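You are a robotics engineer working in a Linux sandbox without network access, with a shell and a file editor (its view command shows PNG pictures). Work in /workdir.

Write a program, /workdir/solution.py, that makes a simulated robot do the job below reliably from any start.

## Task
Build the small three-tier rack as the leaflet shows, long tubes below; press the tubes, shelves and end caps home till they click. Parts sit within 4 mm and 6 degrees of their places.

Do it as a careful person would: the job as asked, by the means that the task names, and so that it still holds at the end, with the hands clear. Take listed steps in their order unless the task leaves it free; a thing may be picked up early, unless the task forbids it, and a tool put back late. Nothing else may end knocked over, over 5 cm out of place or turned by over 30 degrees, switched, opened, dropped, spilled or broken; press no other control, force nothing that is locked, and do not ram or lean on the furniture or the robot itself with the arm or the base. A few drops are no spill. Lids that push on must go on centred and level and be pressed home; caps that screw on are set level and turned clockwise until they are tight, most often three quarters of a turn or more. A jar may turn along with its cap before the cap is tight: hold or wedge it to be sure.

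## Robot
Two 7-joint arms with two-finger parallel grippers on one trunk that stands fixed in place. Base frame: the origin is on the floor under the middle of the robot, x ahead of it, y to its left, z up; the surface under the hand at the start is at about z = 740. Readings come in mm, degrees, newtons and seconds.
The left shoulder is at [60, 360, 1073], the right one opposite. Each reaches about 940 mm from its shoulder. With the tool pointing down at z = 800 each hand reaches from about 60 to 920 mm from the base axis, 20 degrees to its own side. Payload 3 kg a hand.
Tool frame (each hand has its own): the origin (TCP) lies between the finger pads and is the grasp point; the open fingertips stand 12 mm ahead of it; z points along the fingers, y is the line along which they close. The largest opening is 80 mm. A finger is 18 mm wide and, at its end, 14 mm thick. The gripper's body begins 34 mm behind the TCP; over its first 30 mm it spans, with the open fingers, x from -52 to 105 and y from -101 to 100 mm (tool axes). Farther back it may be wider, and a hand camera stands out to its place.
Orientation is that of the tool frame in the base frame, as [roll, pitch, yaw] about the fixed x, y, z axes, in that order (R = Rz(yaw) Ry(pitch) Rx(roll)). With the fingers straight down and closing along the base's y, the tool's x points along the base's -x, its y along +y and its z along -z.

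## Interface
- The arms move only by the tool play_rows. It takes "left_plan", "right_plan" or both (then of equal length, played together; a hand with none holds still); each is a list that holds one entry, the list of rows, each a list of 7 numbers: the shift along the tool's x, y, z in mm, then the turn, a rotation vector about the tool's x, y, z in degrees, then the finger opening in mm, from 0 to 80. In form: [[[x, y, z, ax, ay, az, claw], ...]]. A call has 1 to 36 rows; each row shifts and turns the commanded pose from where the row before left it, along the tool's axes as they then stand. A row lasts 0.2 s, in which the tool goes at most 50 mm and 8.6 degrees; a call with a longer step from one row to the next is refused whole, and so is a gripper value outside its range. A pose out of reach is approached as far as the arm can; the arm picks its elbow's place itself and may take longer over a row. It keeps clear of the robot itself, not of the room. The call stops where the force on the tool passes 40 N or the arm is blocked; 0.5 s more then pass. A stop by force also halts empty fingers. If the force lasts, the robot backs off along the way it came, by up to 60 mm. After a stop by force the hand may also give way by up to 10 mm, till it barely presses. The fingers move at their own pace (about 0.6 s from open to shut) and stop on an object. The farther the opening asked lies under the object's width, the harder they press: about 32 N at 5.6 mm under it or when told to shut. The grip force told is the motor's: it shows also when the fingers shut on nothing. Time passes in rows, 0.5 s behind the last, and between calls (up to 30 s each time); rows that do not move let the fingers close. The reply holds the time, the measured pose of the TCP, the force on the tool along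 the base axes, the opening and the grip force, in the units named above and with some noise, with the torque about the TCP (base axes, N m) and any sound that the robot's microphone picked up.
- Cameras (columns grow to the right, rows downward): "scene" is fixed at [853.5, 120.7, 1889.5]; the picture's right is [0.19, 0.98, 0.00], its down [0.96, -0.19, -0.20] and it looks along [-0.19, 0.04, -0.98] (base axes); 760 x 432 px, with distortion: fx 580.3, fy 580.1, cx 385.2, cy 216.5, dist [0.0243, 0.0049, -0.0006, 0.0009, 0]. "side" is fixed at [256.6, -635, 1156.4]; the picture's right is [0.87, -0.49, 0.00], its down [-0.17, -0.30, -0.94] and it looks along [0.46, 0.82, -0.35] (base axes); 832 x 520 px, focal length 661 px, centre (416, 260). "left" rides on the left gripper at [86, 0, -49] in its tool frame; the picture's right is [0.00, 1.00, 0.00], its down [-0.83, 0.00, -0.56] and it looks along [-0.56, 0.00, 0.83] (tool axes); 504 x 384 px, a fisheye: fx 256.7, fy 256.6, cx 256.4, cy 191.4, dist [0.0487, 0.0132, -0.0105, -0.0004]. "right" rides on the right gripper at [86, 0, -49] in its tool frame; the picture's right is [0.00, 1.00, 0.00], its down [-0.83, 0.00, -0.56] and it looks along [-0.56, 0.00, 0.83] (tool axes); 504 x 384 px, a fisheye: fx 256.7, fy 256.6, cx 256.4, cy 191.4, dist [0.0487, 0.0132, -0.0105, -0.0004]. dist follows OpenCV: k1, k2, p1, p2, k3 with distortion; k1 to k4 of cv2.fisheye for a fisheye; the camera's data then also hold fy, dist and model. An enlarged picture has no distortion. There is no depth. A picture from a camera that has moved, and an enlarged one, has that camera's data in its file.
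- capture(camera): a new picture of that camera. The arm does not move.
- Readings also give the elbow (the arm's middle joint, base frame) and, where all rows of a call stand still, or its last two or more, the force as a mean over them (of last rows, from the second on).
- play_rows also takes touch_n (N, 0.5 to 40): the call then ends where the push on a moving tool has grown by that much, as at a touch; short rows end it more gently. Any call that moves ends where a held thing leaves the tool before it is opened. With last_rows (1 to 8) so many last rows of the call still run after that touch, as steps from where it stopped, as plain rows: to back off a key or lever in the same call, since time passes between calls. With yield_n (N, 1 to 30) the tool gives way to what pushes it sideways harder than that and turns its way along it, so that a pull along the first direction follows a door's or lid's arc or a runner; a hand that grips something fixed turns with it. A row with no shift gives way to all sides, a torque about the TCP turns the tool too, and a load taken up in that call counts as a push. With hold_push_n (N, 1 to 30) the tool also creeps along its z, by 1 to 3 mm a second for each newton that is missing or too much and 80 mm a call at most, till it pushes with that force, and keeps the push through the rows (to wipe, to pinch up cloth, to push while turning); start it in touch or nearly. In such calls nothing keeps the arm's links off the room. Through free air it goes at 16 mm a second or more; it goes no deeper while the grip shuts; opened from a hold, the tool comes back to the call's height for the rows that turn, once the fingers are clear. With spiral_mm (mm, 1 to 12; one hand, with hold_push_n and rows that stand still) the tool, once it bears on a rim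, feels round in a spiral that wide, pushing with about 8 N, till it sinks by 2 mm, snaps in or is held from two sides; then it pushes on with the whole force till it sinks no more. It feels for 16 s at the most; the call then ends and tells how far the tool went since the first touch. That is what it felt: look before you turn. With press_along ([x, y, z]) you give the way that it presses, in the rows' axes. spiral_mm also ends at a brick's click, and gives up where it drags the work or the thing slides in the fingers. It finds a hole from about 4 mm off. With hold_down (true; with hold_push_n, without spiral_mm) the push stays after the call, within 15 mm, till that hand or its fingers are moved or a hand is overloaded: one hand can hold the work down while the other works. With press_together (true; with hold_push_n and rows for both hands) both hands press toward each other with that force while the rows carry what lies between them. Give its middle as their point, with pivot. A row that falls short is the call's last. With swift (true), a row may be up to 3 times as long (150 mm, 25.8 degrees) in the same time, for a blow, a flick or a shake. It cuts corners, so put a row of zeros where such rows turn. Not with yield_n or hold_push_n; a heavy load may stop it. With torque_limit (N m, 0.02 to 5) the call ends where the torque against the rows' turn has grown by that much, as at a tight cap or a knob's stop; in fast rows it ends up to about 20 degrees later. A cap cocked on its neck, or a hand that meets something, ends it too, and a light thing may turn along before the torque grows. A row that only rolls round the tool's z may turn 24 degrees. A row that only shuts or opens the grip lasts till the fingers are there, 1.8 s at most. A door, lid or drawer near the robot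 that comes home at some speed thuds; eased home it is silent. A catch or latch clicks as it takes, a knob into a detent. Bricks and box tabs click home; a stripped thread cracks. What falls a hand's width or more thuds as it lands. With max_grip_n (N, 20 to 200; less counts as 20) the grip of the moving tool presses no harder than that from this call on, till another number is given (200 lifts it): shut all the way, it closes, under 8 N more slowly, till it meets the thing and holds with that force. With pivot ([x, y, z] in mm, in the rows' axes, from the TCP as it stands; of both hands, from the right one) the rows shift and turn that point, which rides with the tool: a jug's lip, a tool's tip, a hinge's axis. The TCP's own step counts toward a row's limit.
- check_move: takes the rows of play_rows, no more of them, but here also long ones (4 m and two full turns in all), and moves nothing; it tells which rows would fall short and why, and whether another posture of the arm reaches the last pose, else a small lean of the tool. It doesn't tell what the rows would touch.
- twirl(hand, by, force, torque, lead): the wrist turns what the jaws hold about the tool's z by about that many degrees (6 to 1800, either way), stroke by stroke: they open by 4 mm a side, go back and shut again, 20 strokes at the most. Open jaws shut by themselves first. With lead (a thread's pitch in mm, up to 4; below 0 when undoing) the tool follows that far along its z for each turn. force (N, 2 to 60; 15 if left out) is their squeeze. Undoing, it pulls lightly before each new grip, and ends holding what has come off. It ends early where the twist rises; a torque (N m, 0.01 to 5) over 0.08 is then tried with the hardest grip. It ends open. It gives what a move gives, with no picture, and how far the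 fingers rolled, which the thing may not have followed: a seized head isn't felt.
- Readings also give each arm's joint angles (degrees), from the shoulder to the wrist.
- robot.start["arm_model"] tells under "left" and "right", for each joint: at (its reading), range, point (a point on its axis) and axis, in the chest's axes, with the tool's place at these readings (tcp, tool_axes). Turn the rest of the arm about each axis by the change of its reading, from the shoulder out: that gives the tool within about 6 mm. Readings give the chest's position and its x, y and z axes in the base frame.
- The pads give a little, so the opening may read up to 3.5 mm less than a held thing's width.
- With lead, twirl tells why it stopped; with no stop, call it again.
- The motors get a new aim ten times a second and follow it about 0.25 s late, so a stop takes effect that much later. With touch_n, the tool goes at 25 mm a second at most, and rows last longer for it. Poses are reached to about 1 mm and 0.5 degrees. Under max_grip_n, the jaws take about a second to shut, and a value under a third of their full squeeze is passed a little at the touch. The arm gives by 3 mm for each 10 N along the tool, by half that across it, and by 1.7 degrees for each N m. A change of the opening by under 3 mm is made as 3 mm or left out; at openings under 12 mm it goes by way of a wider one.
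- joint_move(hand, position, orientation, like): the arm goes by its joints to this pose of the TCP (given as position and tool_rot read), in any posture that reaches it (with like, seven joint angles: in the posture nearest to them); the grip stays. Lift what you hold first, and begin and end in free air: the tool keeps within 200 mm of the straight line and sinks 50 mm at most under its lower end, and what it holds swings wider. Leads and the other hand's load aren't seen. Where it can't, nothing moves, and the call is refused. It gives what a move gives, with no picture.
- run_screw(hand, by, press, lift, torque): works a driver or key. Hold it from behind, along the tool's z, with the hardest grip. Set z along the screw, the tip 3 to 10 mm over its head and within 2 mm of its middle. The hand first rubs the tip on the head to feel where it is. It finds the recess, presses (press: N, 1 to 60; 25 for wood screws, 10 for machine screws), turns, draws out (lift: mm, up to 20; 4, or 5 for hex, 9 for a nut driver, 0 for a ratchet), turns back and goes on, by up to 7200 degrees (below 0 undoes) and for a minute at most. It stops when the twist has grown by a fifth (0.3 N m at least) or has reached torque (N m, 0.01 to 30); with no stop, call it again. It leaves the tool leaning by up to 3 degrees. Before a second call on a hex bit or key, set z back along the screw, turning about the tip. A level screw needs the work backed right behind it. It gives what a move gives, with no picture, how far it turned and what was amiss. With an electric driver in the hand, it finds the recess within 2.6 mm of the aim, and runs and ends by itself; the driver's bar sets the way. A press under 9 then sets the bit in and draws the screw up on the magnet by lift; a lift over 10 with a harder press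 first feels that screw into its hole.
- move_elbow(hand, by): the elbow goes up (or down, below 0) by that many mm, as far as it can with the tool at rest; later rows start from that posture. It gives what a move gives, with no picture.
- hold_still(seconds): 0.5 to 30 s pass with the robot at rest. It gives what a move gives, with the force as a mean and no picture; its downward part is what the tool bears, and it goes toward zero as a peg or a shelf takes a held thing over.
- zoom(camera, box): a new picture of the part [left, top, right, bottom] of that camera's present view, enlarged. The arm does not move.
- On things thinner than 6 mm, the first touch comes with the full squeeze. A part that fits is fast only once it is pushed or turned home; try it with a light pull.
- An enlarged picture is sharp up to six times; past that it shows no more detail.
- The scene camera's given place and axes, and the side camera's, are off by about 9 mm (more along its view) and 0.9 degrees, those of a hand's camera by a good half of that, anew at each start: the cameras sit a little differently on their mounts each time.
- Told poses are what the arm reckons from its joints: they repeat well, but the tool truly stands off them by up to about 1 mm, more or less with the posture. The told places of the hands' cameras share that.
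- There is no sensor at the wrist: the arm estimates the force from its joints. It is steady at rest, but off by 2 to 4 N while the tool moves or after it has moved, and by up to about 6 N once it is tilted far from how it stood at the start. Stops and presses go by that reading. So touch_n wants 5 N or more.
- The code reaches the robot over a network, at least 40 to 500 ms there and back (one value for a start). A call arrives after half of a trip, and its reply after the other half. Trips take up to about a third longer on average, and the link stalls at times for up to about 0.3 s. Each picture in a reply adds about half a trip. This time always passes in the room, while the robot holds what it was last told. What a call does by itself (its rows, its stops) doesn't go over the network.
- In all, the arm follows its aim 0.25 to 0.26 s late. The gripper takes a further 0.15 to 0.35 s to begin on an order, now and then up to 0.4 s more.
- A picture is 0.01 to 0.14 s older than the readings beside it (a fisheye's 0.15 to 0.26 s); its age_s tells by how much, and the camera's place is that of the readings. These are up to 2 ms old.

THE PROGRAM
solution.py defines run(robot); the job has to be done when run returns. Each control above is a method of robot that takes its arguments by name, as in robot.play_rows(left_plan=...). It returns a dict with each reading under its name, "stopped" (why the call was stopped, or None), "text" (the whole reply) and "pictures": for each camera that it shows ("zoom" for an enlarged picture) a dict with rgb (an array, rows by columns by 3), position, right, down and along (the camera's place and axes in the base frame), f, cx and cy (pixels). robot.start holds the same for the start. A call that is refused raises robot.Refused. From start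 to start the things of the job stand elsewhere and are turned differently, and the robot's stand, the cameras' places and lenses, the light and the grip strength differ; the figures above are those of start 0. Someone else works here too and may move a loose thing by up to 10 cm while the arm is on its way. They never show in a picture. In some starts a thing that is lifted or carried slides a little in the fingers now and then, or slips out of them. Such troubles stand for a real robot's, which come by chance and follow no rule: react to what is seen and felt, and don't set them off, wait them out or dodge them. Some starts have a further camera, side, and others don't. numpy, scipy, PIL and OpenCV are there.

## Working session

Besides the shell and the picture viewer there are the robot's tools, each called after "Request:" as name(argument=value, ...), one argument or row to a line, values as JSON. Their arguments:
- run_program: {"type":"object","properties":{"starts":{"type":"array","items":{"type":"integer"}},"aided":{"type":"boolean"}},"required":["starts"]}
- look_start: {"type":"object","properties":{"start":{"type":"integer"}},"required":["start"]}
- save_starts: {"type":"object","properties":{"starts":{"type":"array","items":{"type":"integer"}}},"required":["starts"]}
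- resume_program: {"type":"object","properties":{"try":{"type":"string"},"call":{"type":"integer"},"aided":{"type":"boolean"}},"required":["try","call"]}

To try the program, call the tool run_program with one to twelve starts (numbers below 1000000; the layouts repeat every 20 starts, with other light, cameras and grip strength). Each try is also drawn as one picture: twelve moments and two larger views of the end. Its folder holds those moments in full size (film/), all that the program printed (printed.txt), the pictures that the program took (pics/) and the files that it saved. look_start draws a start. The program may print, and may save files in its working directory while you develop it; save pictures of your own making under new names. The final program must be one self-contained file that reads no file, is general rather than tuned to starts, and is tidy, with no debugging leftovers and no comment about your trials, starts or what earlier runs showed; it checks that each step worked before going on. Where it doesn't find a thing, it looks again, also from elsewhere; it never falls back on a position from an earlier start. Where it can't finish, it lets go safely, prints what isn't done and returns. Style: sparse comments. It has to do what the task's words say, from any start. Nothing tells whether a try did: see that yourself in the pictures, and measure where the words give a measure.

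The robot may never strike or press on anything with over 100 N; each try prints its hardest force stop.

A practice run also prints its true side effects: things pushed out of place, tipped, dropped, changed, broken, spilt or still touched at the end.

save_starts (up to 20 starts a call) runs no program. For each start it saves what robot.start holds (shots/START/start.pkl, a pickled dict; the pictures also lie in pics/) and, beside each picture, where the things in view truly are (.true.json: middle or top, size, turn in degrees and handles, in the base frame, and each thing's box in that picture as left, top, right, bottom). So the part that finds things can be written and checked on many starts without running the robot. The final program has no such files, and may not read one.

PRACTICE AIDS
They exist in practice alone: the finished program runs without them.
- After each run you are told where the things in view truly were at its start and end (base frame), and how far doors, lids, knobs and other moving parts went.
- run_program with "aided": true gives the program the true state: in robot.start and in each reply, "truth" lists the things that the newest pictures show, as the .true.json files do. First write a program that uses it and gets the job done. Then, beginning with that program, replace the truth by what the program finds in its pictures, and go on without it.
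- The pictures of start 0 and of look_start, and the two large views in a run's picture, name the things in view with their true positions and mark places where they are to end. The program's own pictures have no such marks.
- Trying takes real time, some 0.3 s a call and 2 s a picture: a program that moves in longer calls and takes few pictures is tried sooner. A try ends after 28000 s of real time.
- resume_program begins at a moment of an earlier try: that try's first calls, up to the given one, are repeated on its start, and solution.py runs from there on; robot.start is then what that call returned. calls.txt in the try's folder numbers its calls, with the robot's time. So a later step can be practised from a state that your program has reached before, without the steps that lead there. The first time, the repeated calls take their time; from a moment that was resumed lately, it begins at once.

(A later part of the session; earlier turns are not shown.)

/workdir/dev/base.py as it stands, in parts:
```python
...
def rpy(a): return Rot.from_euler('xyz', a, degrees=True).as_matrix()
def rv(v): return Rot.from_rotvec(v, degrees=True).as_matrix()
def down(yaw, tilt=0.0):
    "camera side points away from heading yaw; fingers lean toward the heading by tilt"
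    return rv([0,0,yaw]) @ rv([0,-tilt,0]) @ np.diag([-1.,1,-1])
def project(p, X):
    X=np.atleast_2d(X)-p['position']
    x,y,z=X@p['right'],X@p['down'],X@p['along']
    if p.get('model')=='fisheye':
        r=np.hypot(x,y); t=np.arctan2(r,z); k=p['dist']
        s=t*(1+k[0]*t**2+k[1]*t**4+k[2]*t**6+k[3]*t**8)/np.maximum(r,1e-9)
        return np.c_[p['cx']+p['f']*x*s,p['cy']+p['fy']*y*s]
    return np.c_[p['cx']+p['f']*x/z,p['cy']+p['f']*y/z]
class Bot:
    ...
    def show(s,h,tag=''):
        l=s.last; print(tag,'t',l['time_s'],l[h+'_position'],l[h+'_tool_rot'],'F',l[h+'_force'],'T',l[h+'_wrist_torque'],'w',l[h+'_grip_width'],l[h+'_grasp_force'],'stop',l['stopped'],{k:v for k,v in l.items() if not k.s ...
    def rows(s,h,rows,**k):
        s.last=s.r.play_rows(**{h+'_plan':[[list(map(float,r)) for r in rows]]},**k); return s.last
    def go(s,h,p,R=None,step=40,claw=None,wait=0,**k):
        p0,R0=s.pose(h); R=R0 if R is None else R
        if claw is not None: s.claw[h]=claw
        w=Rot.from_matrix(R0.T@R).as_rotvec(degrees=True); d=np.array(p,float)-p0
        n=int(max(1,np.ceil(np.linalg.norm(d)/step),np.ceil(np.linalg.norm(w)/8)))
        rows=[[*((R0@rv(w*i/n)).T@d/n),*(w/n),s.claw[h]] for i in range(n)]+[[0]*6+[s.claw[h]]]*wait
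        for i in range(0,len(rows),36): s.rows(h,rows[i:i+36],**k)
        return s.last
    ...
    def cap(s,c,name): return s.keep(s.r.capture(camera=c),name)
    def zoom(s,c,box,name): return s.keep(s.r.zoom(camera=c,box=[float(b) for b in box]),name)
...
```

View /workdir/v/a.png

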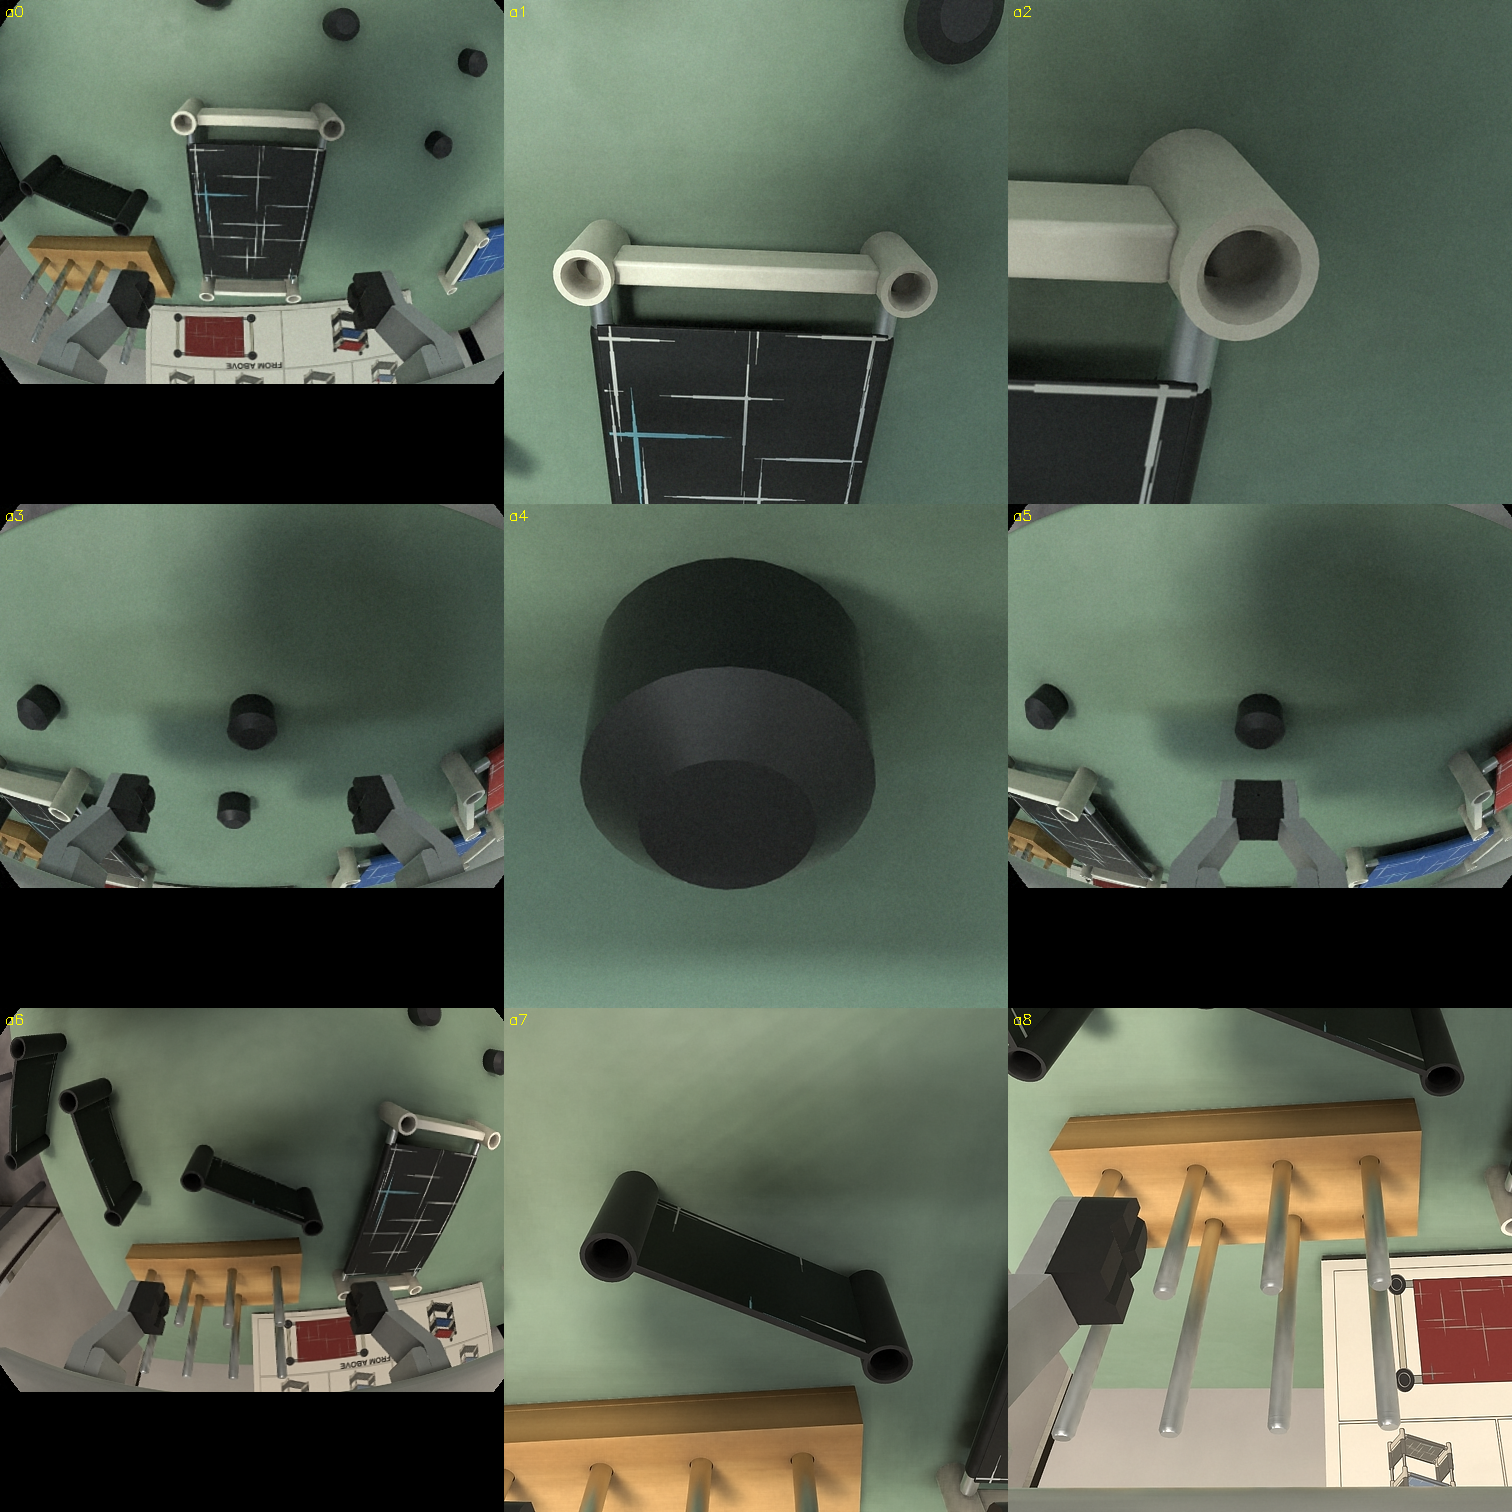

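View /workdir/v/b.png

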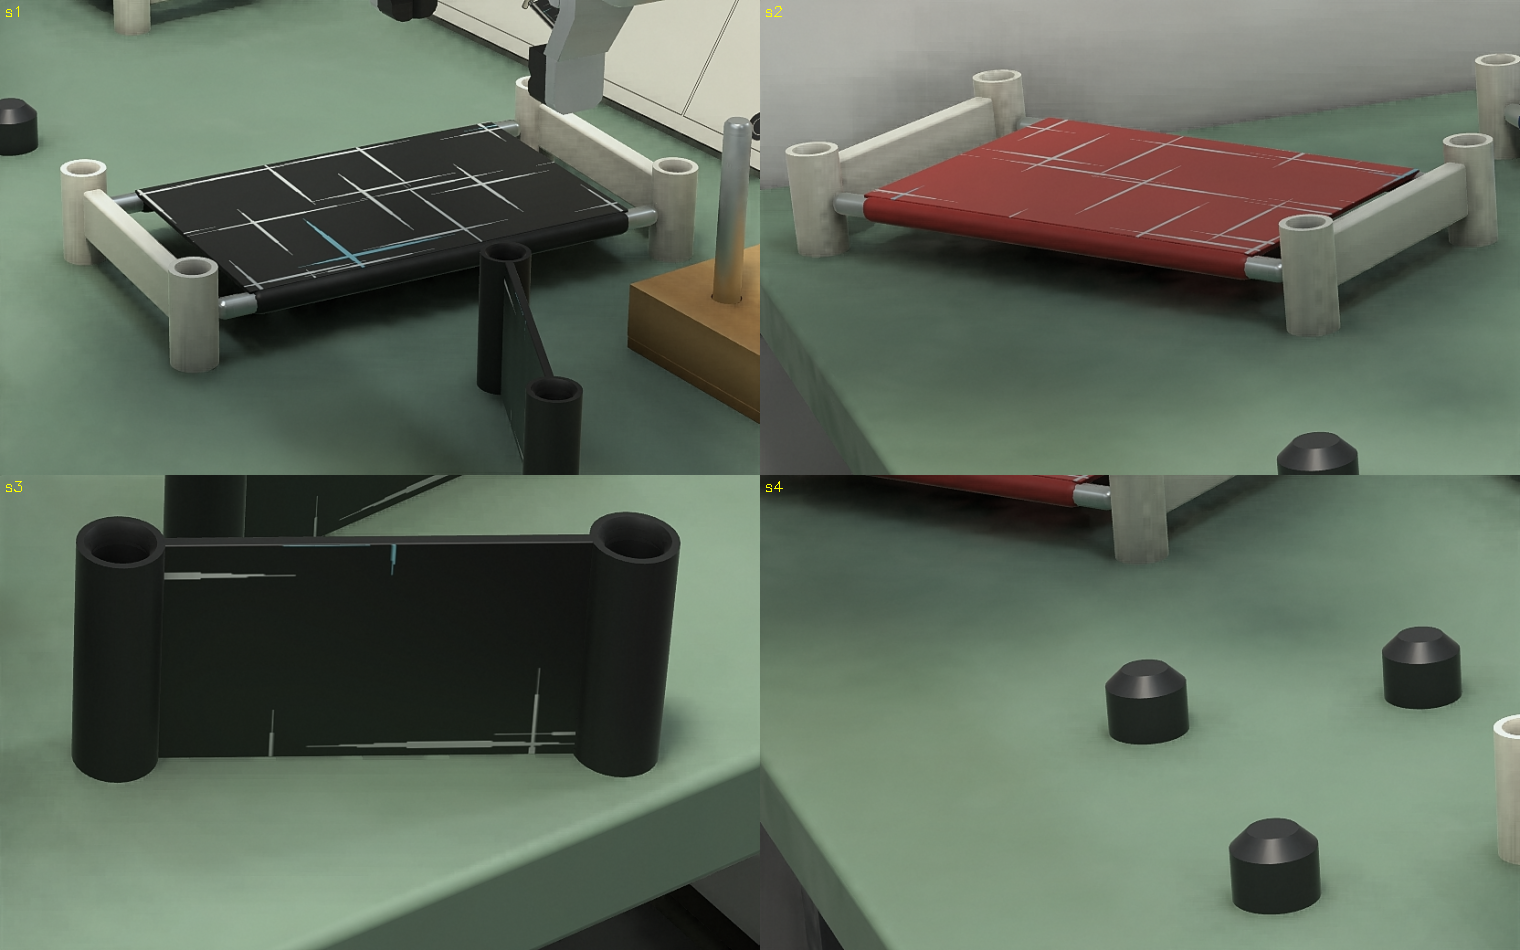

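```bash
cd /workdir; cat > dev/e2.py <<'E'
CAM=np.array([86,0,-49.])
def run(robot):
    b=Bot(robot); t=time.time()
    X=np.array([721,151,770.])
    for h in('left','right'):
        i=0
        for yaw,tilt,back,hz in [(0,0,60,230),(0,0,120,200),(45,0,60,230),(90,0,60,230),(90,0,140,170),(0,20,160,200),(-45,0,60,230),(-90,0,60,230),(-90,-20,0,220),(0,-20,0,220),(0,0,60,330),(0,0,60,230)]:
            if h=='right': yaw=-yaw
            R=down(yaw,tilt); C=X+rv([0,0,yaw])@[-back,0,hz]
            p=C-R@CAM
            b.go(h,p,R,wait=1); b.show(h,f'{h}{i} want {p} {yaw} {tilt}'); print('    ',b.last[h+'_joint angles'])
            pickle.dump(b.last,open(f'{h}{i}_r.pkl','wb'))
            q=b.cap(h,f'{h}{i}_f')
            cs=X+np.array([[a*120,c*65,0] for a in(-1,1) for c in(-1,1)])
            uv=project(q,cs); lo=uv.min(0); hi=uv.max(0)
            b.zoom(h,[max(lo[0],0),max(lo[1],0),min(hi[0],504),min(hi[1],384)],f'{h}{i}_z')
            i+=1
        if h=='left':
            p=np.array([640,151,900.]); b.go(h,p,down(0))
            for d in [(0,0,0),(0.3,0,0),(0.3,0,0),(0.3,0,0),(-0.3,0,0),(-0.3,0,0),(0,0.3,0),(0,0.3,0),(0,-0.6,0),(0,0,0),(0,0,0)]:
                b.rows(h,[[*d,0,0,0,80]]); b.show(h,str(d))
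            for d in [0.2,0.2,0.2,-0.2,-0.2,-0.2,0,0]:
                b.rows(h,[[0,0,0,0,0,d,80]]); b.show(h,str(d))
            b.go(h,[500,450,1050],down(0))
    print(time.time()-t)
E
cat dev/base.py dev/e2.py > solution.py; python3 - <<'E'
import pickle,numpy as np,sys
sys.path.insert(0,'dev')
from base import *
for s in range(0,20,3):
    d=pickle.load(open(f'shots/{s}/start.pkl','rb'))
    for h in('left','right'):
        p=d['pictures'][h]; R=rpy(d[h+'_tool_rot'])
        Rc=np.c_[p['right'],p['down'],p['along']]
        print(s,h,R.T@(p['position']-d[h+'_position']),np.round(R.T@p['along'],4).tolist(),np.round(R.T@p['right'],4).tolist(),p['f'],p['fy'],p['cx'],p['cy'],p['dist'].tolist(),p['rgb'].shape, np.array(d['arm_model'][h]['tcp'])+[0,0,1073]-d[h+'_position'])
E
```

```text
0 left [ 86.6   -0.05 -49.4 ] [-0.5625, -0.001, 0.8268] [-0.0004, 1.0, 0.0009] 256.7 256.6 256.4 191.4 [0.0487, 0.0132, -0.0105, -0.0004] (384, 504, 3) [ 0.  -0.3  0. ]
0 right [ 85.2    0.45 -49.6 ] [-0.5618, -0.0015, 0.8273] [-0.0001, 1.0, 0.0016] 256.7 256.6 256.4 191.4 [0.0487, 0.0132, -0.0105, -0.0004] (384, 504, 3) [-0.2 -0.1 -0.2]
3 left [ 86.6  -0.1 -49.2] [-0.5623, 0.0002, 0.8269] [-0.0013, 1.0, -0.0011] 256.7 256.6 256.4 191.4 [0.0487, 0.0132, -0.0105, -0.0004] (384, 504, 3) [-0.1  0.  -0.1]
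3 right [ 85.31  -0.21 -49.65] [-0.5625, -0.0008, 0.8268] [-0.0014, 1.0, -0.0001] 256.7 256.6 256.4 191.4 [0.0487, 0.0132, -0.0105, -0.0004] (384, 504, 3) [ 0.  -0.2  0. ]
6 left [ 86.69   0.13 -49.25] [-0.5626, 0.0009, 0.8267] [0.0018, 1.0, 0.0001] 256.7 256.6 256.4 191.4 [0.0487, 0.0132, -0.0105, -0.0004] (384, 504, 3) [ 0.1 -0.1  0. ]
6 right [ 84.9  -0.3 -50. ] [-0.562, 0.0007, 0.8271] [0.0016, 1.0, 0.0004] 256.7 256.6 256.4 191.4 [0.0487, 0.0132, -0.0105, -0.0004] (384, 504, 3) [ 0.  -0.3  0.1]
9 left [ 85.49   0.49 -49.25] [-0.5631, 0.0007, 0.8263] [-0.0004, 1.0, -0.0011] 256.7 256.6 256.4 191.4 [0.0487, 0.0132, -0.0105, -0.0004] (384, 504, 3) [ 0.3 -0.3  0. ]
9 right [ 82.8  -0.8 -44.4] [-0.562, 0.0003, 0.8271] [0.0001, 1.0, -0.0003] 256.7 256.6 256.4 191.4 [0.0487, 0.0132, -0.0105, -0.0004] (384, 504, 3) [ 0.  -0.3  0. ]
12 left [ 86.3  -0.6 -49.3] [-0.5634, -0.0002, 0.8262] [-0.0, 1.0, 0.0001] 256.7 256.6 256.4 191.4 [0.0487, 0.0132, -0.0105, -0.0004] (384, 504, 3) [ 0.  -0.1  0. ]
12 right [ 85.7   0.9 -49.5] [-0.5641, -0.0002, 0.8257] [-0.0001, 1.0, 0.0001] 256.7 256.6 256.4 191.4 [0.0487, 0.0132, -0.0105, -0.0004] (384, 504, 3) [ 0.1 -0.3 -0.1]
15 left [ 86.4   0.4 -49.3] [-0.5625, -0.0026, 0.8268] [-0.0024, 1.0, 0.0015] 256.7 256.6 256.4 191.4 [0.0487, 0.0132, -0.0105, -0.0004] (384, 504, 3) [0.1 0.  0. ]
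15 right [ 85.9  -0.7 -49.9] [-0.5621, -0.0023, 0.8271] [-0.0016, 1.0, 0.0016] 256.7 256.6 256.4 191.4 [0.0487, 0.0132, -0.0105, -0.0004] (384, 504, 3) [-0.1 -0.1  0. ]
18 left [ 85.9    0.35 -49.3 ] [-0.5617, 0.0006, 0.8274] [-0.0002, 1.0, -0.001] 256.7 256.6 256.4 191.4 [0.0487, 0.0132, -0.0105, -0.0004] (384, 504, 3) [ 0.  -0.4 -0.1]
18 right [ 86.19  -0.6  -49.75] [-0.5623, 0.0004, 0.8269] [0.0005, 1.0, -0.0002] 256.7 256.6 256.4 191.4 [0.0487, 0.0132, -0.0105, -0.0004] (384, 504, 3) [-0.1 -0.1  0. ]
```

Request:
run_program(
  starts=[0],
  aided=true,
)

```text
start 0: the program ran to its end; ended at 95 s after 93 calls; force stops 0; side effects: none; picture: runs/005_start0/film.png
truly, at the start (base frame, mm): black rack shelf middle [721.0, 151.0, 759.0], turned -2.0 degrees; stiff side panel middle [493.0, -151.0, 766.0], turned -4.0 degrees; stiff side panel middle [591.0, -214.0, 766.0], turned -118.0 degrees; stiff side panel middle [682.0, -13.0, 766.0], turned -25.0 degrees; stiff side panel middle [645.0, -143.0, 766.0], turned 96.0 degrees; long rack tube middle [832.0, 13.0, 807.0], turned -85.0 degrees; long rack tube middle [836.0, -34.0, 807.0], turned -85.0 degrees; long rack tube middle [840.0, -82.0, 807.0], turned -85.0 degrees; long rack tube middle [844.0, -130.0, 807.0], turned -85.0 degrees; blue rack shelf middle [792.0, 553.0, 759.0], turned -85.0 degrees; short rack tube middle [784.0, 10.0, 790.0], turned -85.0 degrees; short rack tube middle [788.0, -38.0, 790.0], turned -85.0 degrees; short rack tube middle [792.0, -86.0, 790.0], turned -85.0 degrees; short rack tube middle [796.0, -134.0, 790.0], turned -85.0 degrees; red rack shelf middle [577.0, 608.0, 759.0], turned 128.0 degrees; end cap middle [553.0, 343.0,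 750.0], turned 179.0 degrees
truly, at the end (base frame, mm): black rack shelf middle [721.0, 151.0, 759.0], turned -2.0 degrees; stiff side panel middle [493.0, -151.0, 766.0], turned -4.0 degrees; stiff side panel middle [591.0, -214.0, 766.0], turned -118.0 degrees; stiff side panel middle [682.0, -13.0, 766.0], turned -25.0 degrees; stiff side panel middle [645.0, -143.0, 766.0], turned 96.0 degrees; long rack tube middle [832.0, 13.0, 807.0], turned -85.0 degrees; long rack tube middle [836.0, -34.0, 807.0], turned -85.0 degrees; long rack tube middle [840.0, -82.0, 807.0], turned -85.0 degrees; long rack tube middle [844.0, -130.0, 807.0], turned -85.0 degrees; blue rack shelf middle [792.0, 553.0, 759.0], turned -85.0 degrees; short rack tube middle [784.0, 10.0, 790.0], turned -85.0 degrees; short rack tube middle [788.0, -38.0, 790.0], turned -85.0 degrees; short rack tube middle [792.0, -86.0, 790.0], turned -85.0 degrees; short rack tube middle [796.0, -134.0, 790.0], turned -85.0 degrees; red rack shelf middle [577.0, 608.0, 759.0], turned 128.0 degrees; end cap middle [553.0, 343.0, 750.0], turned 179.0 degrees
179.9, 0.0, 179.8] F [0.7, 1.2, -1.1] T [-0.25, 0.09, -0.06] w 80.1 0.1 stop None {}
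right0 want [747. 151. 951.] 0 0 t 66.6 [719.4, 94.3, 962.7] [-179.9, 0.0, -179.9] F [0.2, 0.0, -1.6] T [0.02, 0.01, 0.09] w 80.1 0.0 stop None {}
     [32.3, 67.1, 7.9, 27.9, -7.3, 85.2, 35.9]
right1 want [687. 151. 921.] 0 0 t 68.8 [693.9, 136.0, 931.3] [179.9, 0.2, -179.9] F [2.2, -1.4, -0.4] T [0.1, 0.21, 0.07] w 80.1 0.1 stop None {}
     [36.3, 70.5, 6.6, 26.4, -6.3, 83.1, 39.1]
right2 want [739.38 132.62 951.  ] -45 0 t 70.8 [695.2, 134.8, 931.4] [179.9, 0.2, 178.5] F [1.4, -1.7, -0.9] T [0.09, 0.2, 0.03] w 80.1 0.1 stop None {}
     [36.2, 70.5, 6.5, 26.3, -6.2, 83.1, 40.6]
right3 want [721. 125. 951.] -90 0 t 73.1 [696.8, 132.4, 934.0] [179.9, 0.3, 167.3] F [0.4, -1.0, -1.9] T [0.01, 0.18, -0.01] w 80.1 0.1 stop None {}
     [36.6, 70.9, 4.7, 25.0, -4.6, 83.8, 51.3]
right4 want [721. 205. 891.] -90 0 t 75.2 [696.0, 133.5, 932.7] [-180.0, 0.3, 165.4] F [-0.3, -0.4, -2.0] T [0.02, 0.03, 0.05] w 80.1 0.1 stop None {}
     [36.7, 70.6, 4.5, 25.9, -4.5, 83.4, 53.3]
right5 want [658.57 151.   953.37] 0 20 t 78.4 [658.0, 151.5, 953.5] [179.9, 19.9, -179.9] F [0.7, 0.3, -1.1] T [0.21, -0.14, 0.01] w 80.1 0.1 stop None {}
     [46.7, 43.0, -5.7, 76.9, -13.2, 46.3, 51.0]
right6 want [739.38 169.38 951.  ] 45 0 t 82.1 [706.4, 160.8, 952.4] [-178.2, 8.1, -152.8] F [1.4, -1.5, -1.5] T [0.3, 0.03, 0.0] w 80.1 0.0 stop None {}
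     [38.6, 70.1, 3.9, 25.9, -7.4, 76.6, 13.9]
right7 want [721. 177. 951.] 90 0 t 84.5 [705.7, 160.4, 953.1] [-178.1, 7.9, -150.8] F [3.0, -0.4, -0.7] T [0.12, 0.25, 0.01] w 80.1 0.0 stop None {}
     [38.4, 69.3, 4.1, 27.1, -7.3, 76.3, 11.8]
right8 want [721.   215.05 914.54] 90 -20 t 86.5 [704.5, 160.6, 950.6] [-178.2, 7.6, -150.4] F [2.0, -0.5, -2.8] T [0.12, 0.16, 0.17] w 80.1 0.1 stop None {}
     [38.5, 66.7, 3.4, 32.1, -6.5, 74.1, 11.6]
right9 want [785.05 151.   914.54] 0 -20 t 89.4 [705.2, 159.5, 950.8] [-178.2, 7.8, -150.4] F [0.0, -0.2, -0.9] T [0.06, -0.04, 0.09] w 80.1 0.2 stop None {}
     [38.4, 66.4, 3.4, 32.7, -6.5, 73.7, 11.5]
right10 want [ 747.  151. 1051.] 0 0 t 91.5 [705.1, 158.6, 952.8] [-178.5, 7.4, -151.5] F [-0.8, -0.7, -1.9] T [0.17, -0.09, 0.07] w 80.1 0.1 stop None {}
     [38.4, 67.6, 3.4, 30.2, -6.2, 75.4, 12.3]
right11 want [747. 151. 951.] 0 0 t 93.5 [705.6, 157.1, 953.5] [-178.4, 7.2, -152.4] F [-0.3, -2.2, 0.0] T [0.29, 0.02, 0.07] w 80.1 0.0 stop None {}
     [38.5, 69.2, 3.0, 27.0, -6.0, 77.1, 12.9]
105.78425121307373
```

```bash
cd /workdir; R=runs/005_start0; head -43 $R/printed.txt | cut -c1-150; python3 - <<'E'
import pickle,numpy as np,sys
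sys.path.insert(0,'dev')
from base import *
for h in('left','right'):
  for i in range(12):
    d=pickle.load(open(f'runs/005_start0/{h}{i}_r.pkl','rb')); R=rpy(d[h+'_tool_rot'])
    o=[]
    for k in 'fz':
        p=list(pickle.load(open(f'runs/005_start0/{h}{i}_{k}.pkl','rb'))['pictures'].values())[0]
        o+=[R.T@(p['position']-d[h+'_position']),np.round(R.T@p['along'],4).tolist()]
    print(h,i,*o,p['f'])
print(pickle.load(open('runs/005_start0/right0_r.pkl','rb'))['text'][-600:])
E
```

```text
left0 want [747. 151. 951.] 0 0 t 2.5 [746.8, 150.5, 950.8] [180.0, 0.0, -179.9] F [2.2, -0.2, 0.8] T [-0.07, 0.22, 0.04] w 80.1 0.1 stop None {}
     [11.0, 37.1, 7.7, 82.8, -5.4, 60.5, 19.9]
left1 want [687. 151. 921.] 0 0 t 4.9 [686.4, 151.3, 920.8] [180.0, 0.1, -179.9] F [2.6, -0.6, 0.7] T [-0.07, 0.34, -0.05] w 80.1 0.1 stop None {}
     [11.2, 29.0, 8.2, 101.0, -5.2, 50.2, 21.7]
left2 want [739.38 169.38 951.  ] 45 0 t 8.2 [740.0, 168.5, 950.7] [180.0, -0.2, -135.3] F [0.3, -0.5, -0.5] T [-0.06, 0.04, 0.01] w 80.1 0.1 stop Non
     [15.7, 34.6, 0.0, 86.6, 0.2, 58.9, 60.3]
left3 want [721. 177. 951.] 90 0 t 11.4 [721.0, 177.1, 950.9] [-179.9, 0.0, -90.1] F [1.7, -0.2, -0.9] T [-0.07, 0.15, 0.01] w 80.1 0.1 stop None {}
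     [22.1, 30.9, -7.8, 93.0, 4.8, 56.3, 102.6]
left4 want [721.  97. 891.] 90 0 t 14.2 [721.4, 96.9, 890.3] [179.9, 0.1, -90.1] F [2.2, -0.2, -0.1] T [-0.06, 0.24, 0.13] w 80.1 0.0 stop None {}
     [26.7, 40.4, -6.2, 86.5, 4.9, 53.5, 109.0]
left5 want [658.57 151.   953.37] 0 20 t 18.8 [658.2, 151.5, 953.6] [-180.0, 20.1, -179.7] F [2.0, -2.4, -0.4] T [0.08, 0.2, 0.17] w 80.1 0.1 stop Non
     [17.6, 16.2, 1.7, 121.8, -17.7, 23.9, 34.5]
left6 want [739.38 132.62 951.  ] -45 0 t 22.3 [738.8, 132.7, 951.1] [-179.9, 0.0, 134.7] F [0.4, -0.2, -0.5] T [-0.09, 0.13, 0.0] w 80.1 0.0 stop Non
     [7.4, 37.3, 14.3, 83.3, -9.8, 60.7, -21.5]
left7 want [721. 125. 951.] -90 0 t 25.6 [721.7, 124.3, 950.8] [179.9, -0.2, 90.3] F [0.9, 0.1, -0.8] T [-0.22, 0.14, -0.07] w 80.1 0.0 stop None {}
     [2.2, 35.8, 22.0, 87.6, -15.0, 59.4, -61.7]
left8 want [721.    86.95 914.54] -90 -20 t 28.4 [720.5, 86.6, 915.1] [-180.0, -19.8, 89.8] F [1.9, 2.1, 0.4] T [-0.47, 0.37, 0.27] w 80.1 0.1 stop No
     [17.0, 46.0, 14.4, 73.1, -29.0, 74.0, -51.1]
left9 want [785.05 151.   914.54] 0 -20 t 31.8 [753.9, 123.6, 914.8] [179.8, -20.1, 139.2] F [1.1, -2.0, -0.6] T [0.02, 0.24, -0.04] w 80.1 0.0 stop N
     [20.9, 67.2, 0.1, 32.3, -7.1, 99.3, -19.9]
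left10 want [ 747.  151. 1051.] 0 0 t 35.0 [747.2, 151.4, 1050.4] [-179.9, 0.0, 179.9] F [1.5, -1.0, -0.6] T [-0.09, 0.24, -0.01] w 80.1 0.1 stop None
     [19.0, 32.4, -2.9, 75.3, 1.7, 72.3, 15.9]
left11 want [747. 151. 951.] 0 0 t 37.7 [746.5, 150.6, 951.1] [-179.9, 0.0, 179.8] F [1.8, -0.2, 0.6] T [-0.25, 0.29, -0.04] w 80.1 0.0 stop None {}
     [18.9, 36.8, -2.5, 82.9, 1.8, 60.3, 15.7]
(0, 0, 0) t 41.3 [640.1, 150.9, 899.9] [-179.9, 0.0, 179.8] F [1.8, 0.7, -1.0] T [-0.15, 0.24, 0.02] w 80.1 0.0 stop None {}
(0.3, 0, 0) t 42.4 [640.1, 150.9, 899.9] [-179.9, 0.0, 179.8] F [1.8, 0.7, -1.1] T [-0.14, 0.23, 0.03] w 80.1 0.3 stop None {}
(0.3, 0, 0) t 43.4 [640.1, 150.9, 899.9] [-179.9, 0.0, 179.8] F [1.8, 0.7, -1.1] T [-0.14, 0.24, 0.02] w 80.1 0.0 stop None {}
(0.3, 0, 0) t 44.4 [639.0, 151.1, 899.9] [-179.9, 0.0, 179.8] F [1.6, 0.6, -1.3] T [-0.17, 0.2, -0.01] w 80.1 0.0 stop None {}
(-0.3, 0, 0) t 45.4 [639.1, 151.1, 900.1] [-179.9, 0.0, 179.8] F [1.6, 0.7, -1.3] T [-0.17, 0.2, -0.01] w 80.1 0.0 stop None {}
(-0.3, 0, 0) t 46.5 [640.0, 150.9, 900.0] [-179.9, 0.0, 179.8] F [0.6, 1.0, -1.6] T [-0.2, 0.06, -0.09] w 80.1 0.0 stop None {}
(0, 0.3, 0) t 47.6 [639.9, 150.9, 900.0] [-179.9, 0.0, 179.8] F [0.6, 1.0, -1.6] T [-0.19, 0.05, -0.09] w 80.1 0.1 stop None {}
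(0, 0.3, 0) t 48.8 [640.3, 151.9, 900.0] [-179.9, 0.0, 179.8] F [0.4, 0.8, -1.2] T [-0.18, -0.01, -0.09] w 80.1 0.0 stop None {}
(0, -0.6, 0) t 49.8 [640.1, 150.5, 900.2] [-179.9, 0.0, 179.8] F [0.7, 1.7, -1.1] T [-0.32, 0.07, -0.1] w 80.1 0.1 stop None {}
(0, 0, 0) t 50.9 [640.1, 150.6, 900.1] [-179.9, 0.0, 179.8] F [0.7, 1.7, -1.2] T [-0.31, 0.06, -0.1] w 80.1 0.1 stop None {}
(0, 0, 0) t 51.9 [640.1, 150.6, 900.1] [-179.9, 0.0, 179.8] F [0.7, 1.7, -1.2] T [-0.32, 0.06, -0.1] w 80.1 0.0 stop None {}
0.2 t 52.9 [640.1, 150.6, 900.1] [-179.9, 0.0, 179.8] F [0.7, 1.7, -1.2] T [-0.32, 0.06, -0.11] w 80.1 0.1 stop None {}
0.2 t 54.0 [640.1, 150.6, 900.1] [-179.9, 0.0, 179.8] F [0.7, 1.7, -1.2] T [-0.31, 0.05, -0.1] w 80.1 0.1 stop None {}
0.2 t 55.0 [640.1, 150.6, 900.1] [-179.9, 0.0, 179.3] F [0.8, 1.1, -0.9] T [-0.21, 0.1, -0.09] w 80.1 0.0 stop None {}
-0.2 t 56.1 [640.1, 150.6, 900.1] [-179.9, 0.0, 179.8] F [0.7, 1.2, -1.0] T [-0.25, 0.09, -0.06] w 80.1 0.0 stop None {}
-0.2 t 57.1 [640.1, 150.6, 900.1] [-179.9, 0.0, 179.8] F [0.7, 1.2, -1.0] T [-0.26, 0.1, -0.05] w 80.1 0.0 stop None {}
-0.2 t 58.2 [640.1, 150.6, 900.2] [-179.9, 0.0, 179.8] F [0.7, 1.2, -1.0] T [-0.25, 0.09, -0.05] w 80.1 0.0 stop None {}
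0 t 59.2 [640.1, 150.6, 900.1] [-179.9, 0.0, 179.8] F [0.6, 1.3, -1.1] T [-0.25, 0.08, -0.06] w 80.1 0.1 stop None {}
0 t 60.3 [640.1, 150.6, 900.1] [-179.9, 0.0, 179.8] F [0.7, 1.2, -1.1] T [-0.25, 0.09, -0.06] w 80.1 0.1 stop None {}
left 0 [ 86.6   -0.15 -49.1 ] [-0.5623, -0.0008, 0.8269] [ 86.6   -0.15 -49.2 ] [-0.5624, -0.0008, 0.8269] 509.0
left 1 [ 86.31  -0.35 -49.35] [-0.5612, -0.0007, 0.8277] [ 86.31  -0.35 -49.35] [-0.561, -0.0006, 0.8278] 519.9
left 2 [ 86.51   0.47 -49.4 ] [-0.5624, -0.0015, 0.8268] [ 86.51   0.47 -49.4 ] [-0.5624, -0.0019, 0.8268] 369.4
left 3 [ 86.1    0.66 -49.3 ] [-0.5627, -0.0004, 0.8267] [ 86.1    0.66 -49.2 ] [-0.5628, -0.0005, 0.8267] 393.5
left 4 [ 85.61   0.64 -49.45] [-0.5619, -0.0011, 0.8272] [ 85.61   0.64 -49.55] [-0.5619, -0.0011, 0.8272] 377.4
left 5 [ 86.32  -0.69 -49.59] [-0.5627, 0.0011, 0.8267] [ 86.23  -0.69 -49.55] [-0.5625, 0.0012, 0.8268] 541.8
left 6 [ 85.98  -0.68 -49.5 ] [-0.5622, 0.0012, 0.827] [ 85.98  -0.68 -49.5 ] [-0.5624, 0.0015, 0.8269] 369.0
left 7 [ 85.78  -0.57 -49.5 ] [-0.5622, 0.001, 0.827] [ 85.68  -0.57 -49.6 ] [-0.5622, 0.0012, 0.827] 393.8
left 8 [ 85.95  -0.72 -49.51] [-0.5623, 0.0001, 0.8269] [ 85.95  -0.82 -49.51] [-0.5624, 0.0001, 0.8269] 414.9
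left 9 [ 86.36  -0.51 -49.33] [-0.5633, 0.0, 0.8262] [ 86.38  -0.43 -49.21] [-0.5633, 0.0002, 0.8262] 364.6
left 10 [ 86.6   -0.34 -49.3 ] [-0.5622, -0.0013, 0.827] [ 86.6   -0.34 -49.3 ] [-0.5621, -0.0013, 0.827] 624.8
left 11 [ 86.5   -0.19 -49.4 ] [-0.5622, -0.0006, 0.827] [ 86.5   -0.09 -49.4 ] [-0.5622, -0.0006, 0.8269] 509.5
right 0 [ 85.2   -0.14 -49.7 ] [-0.5626, 0.0003, 0.8267] [ 85.2   -0.14 -49.8 ] [-0.5627, 0.0004, 0.8267] 458.1
right 1 [ 84.93   0.44 -49.6 ] [-0.5629, -0.0011, 0.8266] [ 84.83   0.24 -49.8 ] [-0.5631, -0.0009, 0.8265] 497.9
right 2 [ 85.26   0.35 -49.4 ] [-0.5627, -0.0001, 0.8267] [ 85.26   0.35 -49.4 ] [-0.5627, -0.0001, 0.8267] 498.1
right 3 [ 85.26   0.19 -49.45] [-0.5626, -0.0005, 0.8267] [ 85.26   0.19 -49.35] [-0.5627, -0.0003, 0.8267] 439.4
right 4 [ 85.73   0.44 -50.05] [-0.5624, 0.0006, 0.8268] [ 85.73   0.44 -50.05] [-0.5624, 0.0006, 0.8268] 432.3
right 5 [ 84.88   0.25 -49.34] [-0.5611, -0.0018, 0.8277] [ 84.88   0.25 -49.34] [-0.5609, -0.002, 0.8279] 540.9
right 6 [ 85.16  -0.18 -49.41] [-0.5627, -0.0005, 0.8266] [ 85.16  -0.18 -49.41] [-0.5627, -0.0005, 0.8266] 440.5
right 7 [ 85.07   0.32 -49.2 ] [-0.562, 0.0004, 0.827] [ 84.93   0.36 -49.18] [-0.5623, 0.0006, 0.8269] 431.7
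right 8 [ 85.16  -0.21 -50.63] [-0.564, -0.0009, 0.8258] [ 85.16  -0.21 -50.63] [-0.5641, -0.0011, 0.8257] 430.3
right 9 [ 84.89  -0.1  -49.6 ] [-0.561, -0.0014, 0.8277] [ 84.89  -0.1  -49.6 ] [-0.561, -0.0014, 0.8277] 427.5
right 10 [ 85.02  -0.29 -49.67] [-0.562, 0.0002, 0.8271] [ 85.02  -0.29 -49.67] [-0.562, 0.0002, 0.8271] 437.9
right 11 [ 85.26   0.01 -48.69] [-0.5625, 0.0005, 0.8268] [ 85.24   0.01 -48.79] [-0.5627, 0.0007, 0.8266] 442.4
 1398.0]
right_position: [719.4, 94.3, 962.7]
right_tool_rot: [-179.9, 0.0, -179.9]
right_force: [0.2, 0.0, -1.6]
right_wrist_torque: [0.02, 0.01, 0.09]
right_grip_width: 80.1
right_grasp_force: 0.0
right_joint angles: [32.3, 67.1, 7.9, 27.9, -7.3, 85.2, 35.9]
right_elbow: [327.0, -178.0, 1120.0]
right hand out of reach, approached as far as the arm can: row 11 (row 11: the arm is stretched; short by 27.0 mm and 0.0 degrees)
right joints allow a turn about the tool's z of: [80.0, -250.0]
chest position: [-0.0, -0.2, 1073.0]
chest axes: [[1.0, 0.0001, 0.0], [-0.0001, 1.0, 0.0], [0.0, 0.0, 1.0]]
```

```bash
cd /workdir; cat > dev/vis.py <<'E'
import numpy as np, cv2
from scipy.spatial.transform import Rotation
np.set_printoptions(precision=2, suppress=True, linewidth=160)

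def rot(v): return Rotation.from_rotvec(v, degrees=True).as_matrix()
def rotvec(R): return Rotation.from_matrix(R).as_rotvec(degrees=True)
def frame(p=(0,0,0), R=None):
    T=np.eye(4); T[:3,3]=p
    if R is not None: T[:3,:3]=R
    return T
def flat(x,y,z,yaw): return frame((x,y,z),rot([0,0,yaw]))
def twist(d): return frame(d[:3],rot(d[3:]))
inv=np.linalg.inv
def apply(T,X): return np.asarray(X,float)@T[:3,:3].T+T[:3,3]
def unit(v): return v/np.maximum(np.linalg.norm(v,axis=-1,keepdims=True),1e-9)

class Round:
    def __init__(s,T,h,r0,r1=None,rims=(0,1),bore=None):
        s.T,s.h,s.r0,s.r1,s.rims,s.bore=T,h,r0,r0 if r1 is None else r1,rims,bore
    def edges(s,eye,step):
        P,D=[],[]
        rings=[((0,s.r0),(s.h,s.r1))[k] for k in s.rims]
        for z,r in rings+([(s.h,s.bore)] if s.bore else []):
            a=np.linspace(0,2*np.pi,int(2*np.pi*r/step*1.5)+6,endpoint=False)
            P.append(np.c_[r*np.cos(a),r*np.sin(a),a*0+z]); D.append(np.c_[-np.sin(a),np.cos(a),a*0])
        e=apply(inv(s.T),eye)
        c=(s.r0+(s.r1-s.r0)*e[2]/s.h)/max(np.hypot(e[0],e[1]),1e-6)
        if abs(c)<1:
            t=(np.arange(int(s.h/step)+1)+.5)/(int(s.h/step)+1)
            for a in np.arctan2(e[1],e[0])+np.arccos(c)*np.array([-1,1]):
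                u=np.array([np.cos(a),np.sin(a),0]); d=(s.r1-s.r0)*u+[0,0,s.h]
                P.append(s.r0*u+t[:,None]*d); D.append(np.tile(unit(d),(len(t),1)))
        if not P: return np.zeros((0,3)),np.zeros((0,3))
        return apply(s.T,np.vstack(P)),np.vstack(D)@s.T[:3,:3].T
    def hides(s,P,eye,grow):
        Ti=inv(s.T); P=apply(Ti,P); d=apply(Ti,eye)-P
        dz=np.where(abs(d[:,2])<1e-9,1e-9,d[:,2])
        a,b=(-grow-P[:,2])/dz,(s.h+grow-P[:,2])/dz
        lo,hi=np.maximum(np.minimum(a,b),0),np.minimum(np.maximum(a,b),1)
        near=-(P[:,:2]*d[:,:2]).sum(1)/np.maximum((d[:,:2]**2).sum(1),1e-9)
        hit=np.zeros(len(P),bool)
        for t in (lo,hi,np.clip(near,lo,hi)):
            Q=P+t[:,None]*d
            hit|=np.hypot(Q[:,0],Q[:,1])<s.r0+(s.r1-s.r0)*Q[:,2]/s.h+grow
        return hit&(lo<hi)

class Box:
    def __init__(s,lo,hi,axes=(0,1,2)):
        s.lo,s.hi,s.axes=np.minimum(lo,hi).astype(float),np.maximum(lo,hi).astype(float),axes
    def edges(s,eye,step):
        P,D=[np.zeros((0,3))],[np.zeros((0,3))]
        for k in s.axes:
            n=int((s.hi[k]-s.lo[k])/step/2)+1
            for a in (s.lo,s.hi):
                for b in (s.lo,s.hi):
                    Q=np.zeros((n,3)); Q[:,k]=s.lo[k]+(np.arange(n)+.5)/n*(s.hi[k]-s.lo[k])
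                    Q[:,k-1]=a[k-1]; Q[:,k-2]=b[k-2]
                    P.append(Q); D.append(np.tile(np.eye(3)[k],(n,1)))
        return np.vstack(P),np.vstack(D)
    def hides(s,P,eye,grow):
        d=eye-P; d=np.where(abs(d)<1e-9,1e-9,d)
        a,b=(s.lo-grow-P)/d,(s.hi+grow-P)/d
        return np.maximum(np.minimum(a,b).max(1),0)<np.minimum(np.maximum(a,b).min(1),1)

def hidden(model,T,P,eye,grow):
    Ti=inv(T); P,eye=apply(Ti,P),apply(Ti,eye)
    hit=np.zeros(len(P),bool)
    for b in model: hit|=b.hides(P,eye,grow)
    return hit

class View:
    def __init__(s,pic,T=None):
        s.pic=pic; s.rgb=pic['rgb']
        if T is None:
            T=frame(pic['position'],Rotation.from_matrix(np.c_[pic['right'],pic['down'],pic['along']]).as_matrix())
        s.T=s.told=T; s.blockers=[]
        s.img=cv2.GaussianBlur(s.rgb.astype(np.float32),(0,0),0.9)
    @property
    def eye(s): return s.T[:3,3]
    def project(s,X,T=None):
        T=s.T if T is None else T
        X=(np.asarray(X,float)-T[:3,3])@T[:3,:3]; p=s.pic
        if p.get('model')=='fisheye':
            r=np.maximum(np.hypot(X[...,0],X[...,1]),1e-9); t=np.arctan2(r,X[...,2]); k=p['dist']; q=np.minimum(t,1.35)**2
            g=t*(1+q*(k[0]+q*(k[1]+q*(k[2]+q*k[3]))))/r
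        else: g=1/np.maximum(X[...,2],1e-6)
        return np.stack([p['cx']+p['f']*X[...,0]*g,p['cy']+p.get('fy',p['f'])*X[...,1]*g],-1)
    def inside(s,uv,m=3):
        h,w=s.rgb.shape[:2]
        return (uv[...,0]>m)&(uv[...,0]<w-1-m)&(uv[...,1]>m)&(uv[...,1]<h-1-m)
    def sample(s,img,uv):
        uv=uv.astype(np.float32)
        return cv2.remap(img,uv[...,0],uv[...,1],cv2.INTER_LINEAR,borderMode=cv2.BORDER_REPLICATE)
    def outline(s,model,T,step=2.0):
        eye=apply(inv(T),s.eye)
        P,D=map(np.vstack,zip(*[b.edges(eye,step) for b in model]))
        keep=s.inside(s.project(apply(T,P))); P,D=P[keep],D[keep]
        X=apply(T,P); keep=~hidden(model,T,X,s.eye,-0.12)
        for m,Tm in s.blockers: keep&=~hidden(m,Tm,X,s.eye,1.0)
        return P[keep],D[keep]
    def normals(s,X,D):
        uv=s.project(X); t=unit(s.project(X+.2*D)-uv)
        return uv,t[:,::-1]*[1,-1]
    def seek(s,uv,n,reach):
        o=np.arange(-reach-1,reach+1.01,.5); t=n[:,::-1]*[1,-1]
        prof=sum(s.sample(s.img,uv[:,None]+o[:,None]*n[:,None]+k*t[:,None]) for k in(-1.2,0,1.2))/3
        g=np.linalg.norm(prof[:,2:]-prof[:,:-2],axis=2); o=o[1:-1]
        a,b,c=g[:,:-2],g[:,1:-1],g[:,2:]
        merit=np.where((b>=a)&(b>c),b/(b+8)*np.exp(-.5*(o[1:-1]/reach)**2),0)
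        j=merit.argmax(1); i=np.arange(len(j)); a,b,c=a[i,j],b[i,j],c[i,j]
        off=o[1:-1][j]+.25*(a-c)/np.minimum(a-2*b+c,-1e-6)
        w=np.where(merit[i,j]>0,b**2/(b**2+16),0)
        return np.where(w>0,off,0),w

def draw(v,model,T,z=2,im=None):
    P,D=v.outline(model,T); uv=v.project(apply(T,P))
    if im is None: im=cv2.resize(v.rgb[:,:,::-1],None,fx=z,fy=z,interpolation=cv2.INTER_CUBIC)
    for u in (uv+.5)*z-.5: cv2.circle(im,(int(u[0]*16),int(u[1]*16)),16,(0,0,255),-1,cv2.LINE_AA,4)
    return im
E
cat > dev/g1.py <<'E'
import sys,pickle; sys.path.insert(0,'dev')
from vis import *
from scipy.optimize import least_squares
def load(f): return list(pickle.load(open(f,'rb'))['pictures'].values())[0]
def shelf(a=105,b=52,ro=9,ri=6.2,h=38,bw=4.5,b0=10,b1=34,cx=85,cz=24,cy=56):
    m=[Round(frame((i*a,j*b,0)),h,ro,bore=ri) for i in(-1,1) for j in(-1,1)]
    m+=[Box((i*a-bw,-b,b0),(i*a+bw,b,b1),axes=()) for i in(-1,1)]
    m+=[Box((-cx,-cy,cz-9),(cx,cy,cz),axes=())]
    m+=[Box((-a,j*b-4,cz-9),(a,j*b+4,cz),axes=()) for j in(-1,1)]
    return m
def fitcam(v,model,T,reaches):
    for reach in reaches:
        P,D=v.outline(model,T); X=apply(T,P); uv,n=v.normals(X,D@T[:3,:3].T)
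        off,w=v.seek(uv,n,reach); tgt=uv+off[:,None]*n
        f=lambda d:(((v.project(X,v.T@twist(d))-tgt)*n).sum(1))*np.sqrt(w)
        r=least_squares(f,np.zeros(6),loss='cauchy',f_scale=max(reach/4,.3)); v.T=v.T@twist(r.x)
    return r.fun,w
def coarse(v,model,T):
    P,D=v.outline(model,T); X=apply(T,P); uv,n=v.normals(X,D@T[:3,:3].T)
    gx,gy=cv2.Sobel(v.img,-1,1,0)/8,cv2.Sobel(v.img,-1,0,1)/8
    best=None
    for dx in np.arange(-10,10.1,.7):
        for dy in np.arange(-10,10.1,.7):
            u=v.project(X+[dx,dy,0])[None]
            g=np.linalg.norm(v.sample(gx,u)[0]*n[:,:1]+v.sample(gy,u)[0]*n[:,1:],axis=1); sc=(g/(g+8)).mean()
            if best is None or sc>best[0]: best=sc,dx,dy
    v.T=frame((-best[1],-best[2],0))@v.T
if __name__=='__main__':
    T=flat(721,151,740,-2); m=shelf()
    V=[]
    for i in range(12):
        v=View(load(f'runs/005_start0/left{i}_z.pkl')); coarse(v,m,T)
        r,w=fitcam(v,m,T,[6,4,3,2,2])
        E=inv(v.told)@v.T
        print(i,len(r),np.median(abs(r)).round(3),w.mean().round(2),E[:3,3],rotvec(E[:3,:3]))
        V.append(v)
    cv2.imwrite('v/a.png',np.hstack([draw(V[0],m,T,1.5),draw(V[4],m,T,1.5)]))
E
python3 dev/g1.py
```

```text
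0 207 0.263 0.95 [0.65 9.58 4.62] [ 1.76  0.57 -0.13]
1 398 0.184 0.98 [1.31 0.6  4.74] [-0.16  0.49 -0.1 ]
2 421 0.113 0.95 [0.89 0.53 4.36] [-0.14  0.47 -0.09]
3 468 0.35 0.86 [ 6.14 -0.31  1.89] [-0.51 -0.82 -0.65]
4 491 0.474 0.83 [1.71 0.51 2.21] [-0.07 -0.   -0.04]
5 347 0.145 0.96 [1.38 0.12 4.42] [-0.21  0.43 -0.08]
6 401 0.134 0.96 [1.45 0.36 4.49] [-0.15  0.45 -0.08]
7 458 0.17 0.95 [1.74 0.37 4.39] [-0.11  0.43 -0.11]
8 444 0.401 0.84 [6.28 0.14 2.23] [-0.29 -0.79 -0.25]
9 453 0.356 0.87 [5.22 5.03 2.93] [ 0.89 -0.47 -0.23]
10 330 0.35 0.86 [ 7.27 12.67  5.53] [ 1.82 -0.46 -0.24]
11 211 0.281 0.95 [0.32 8.86 4.65] [ 1.57  0.66 -0.08]
```

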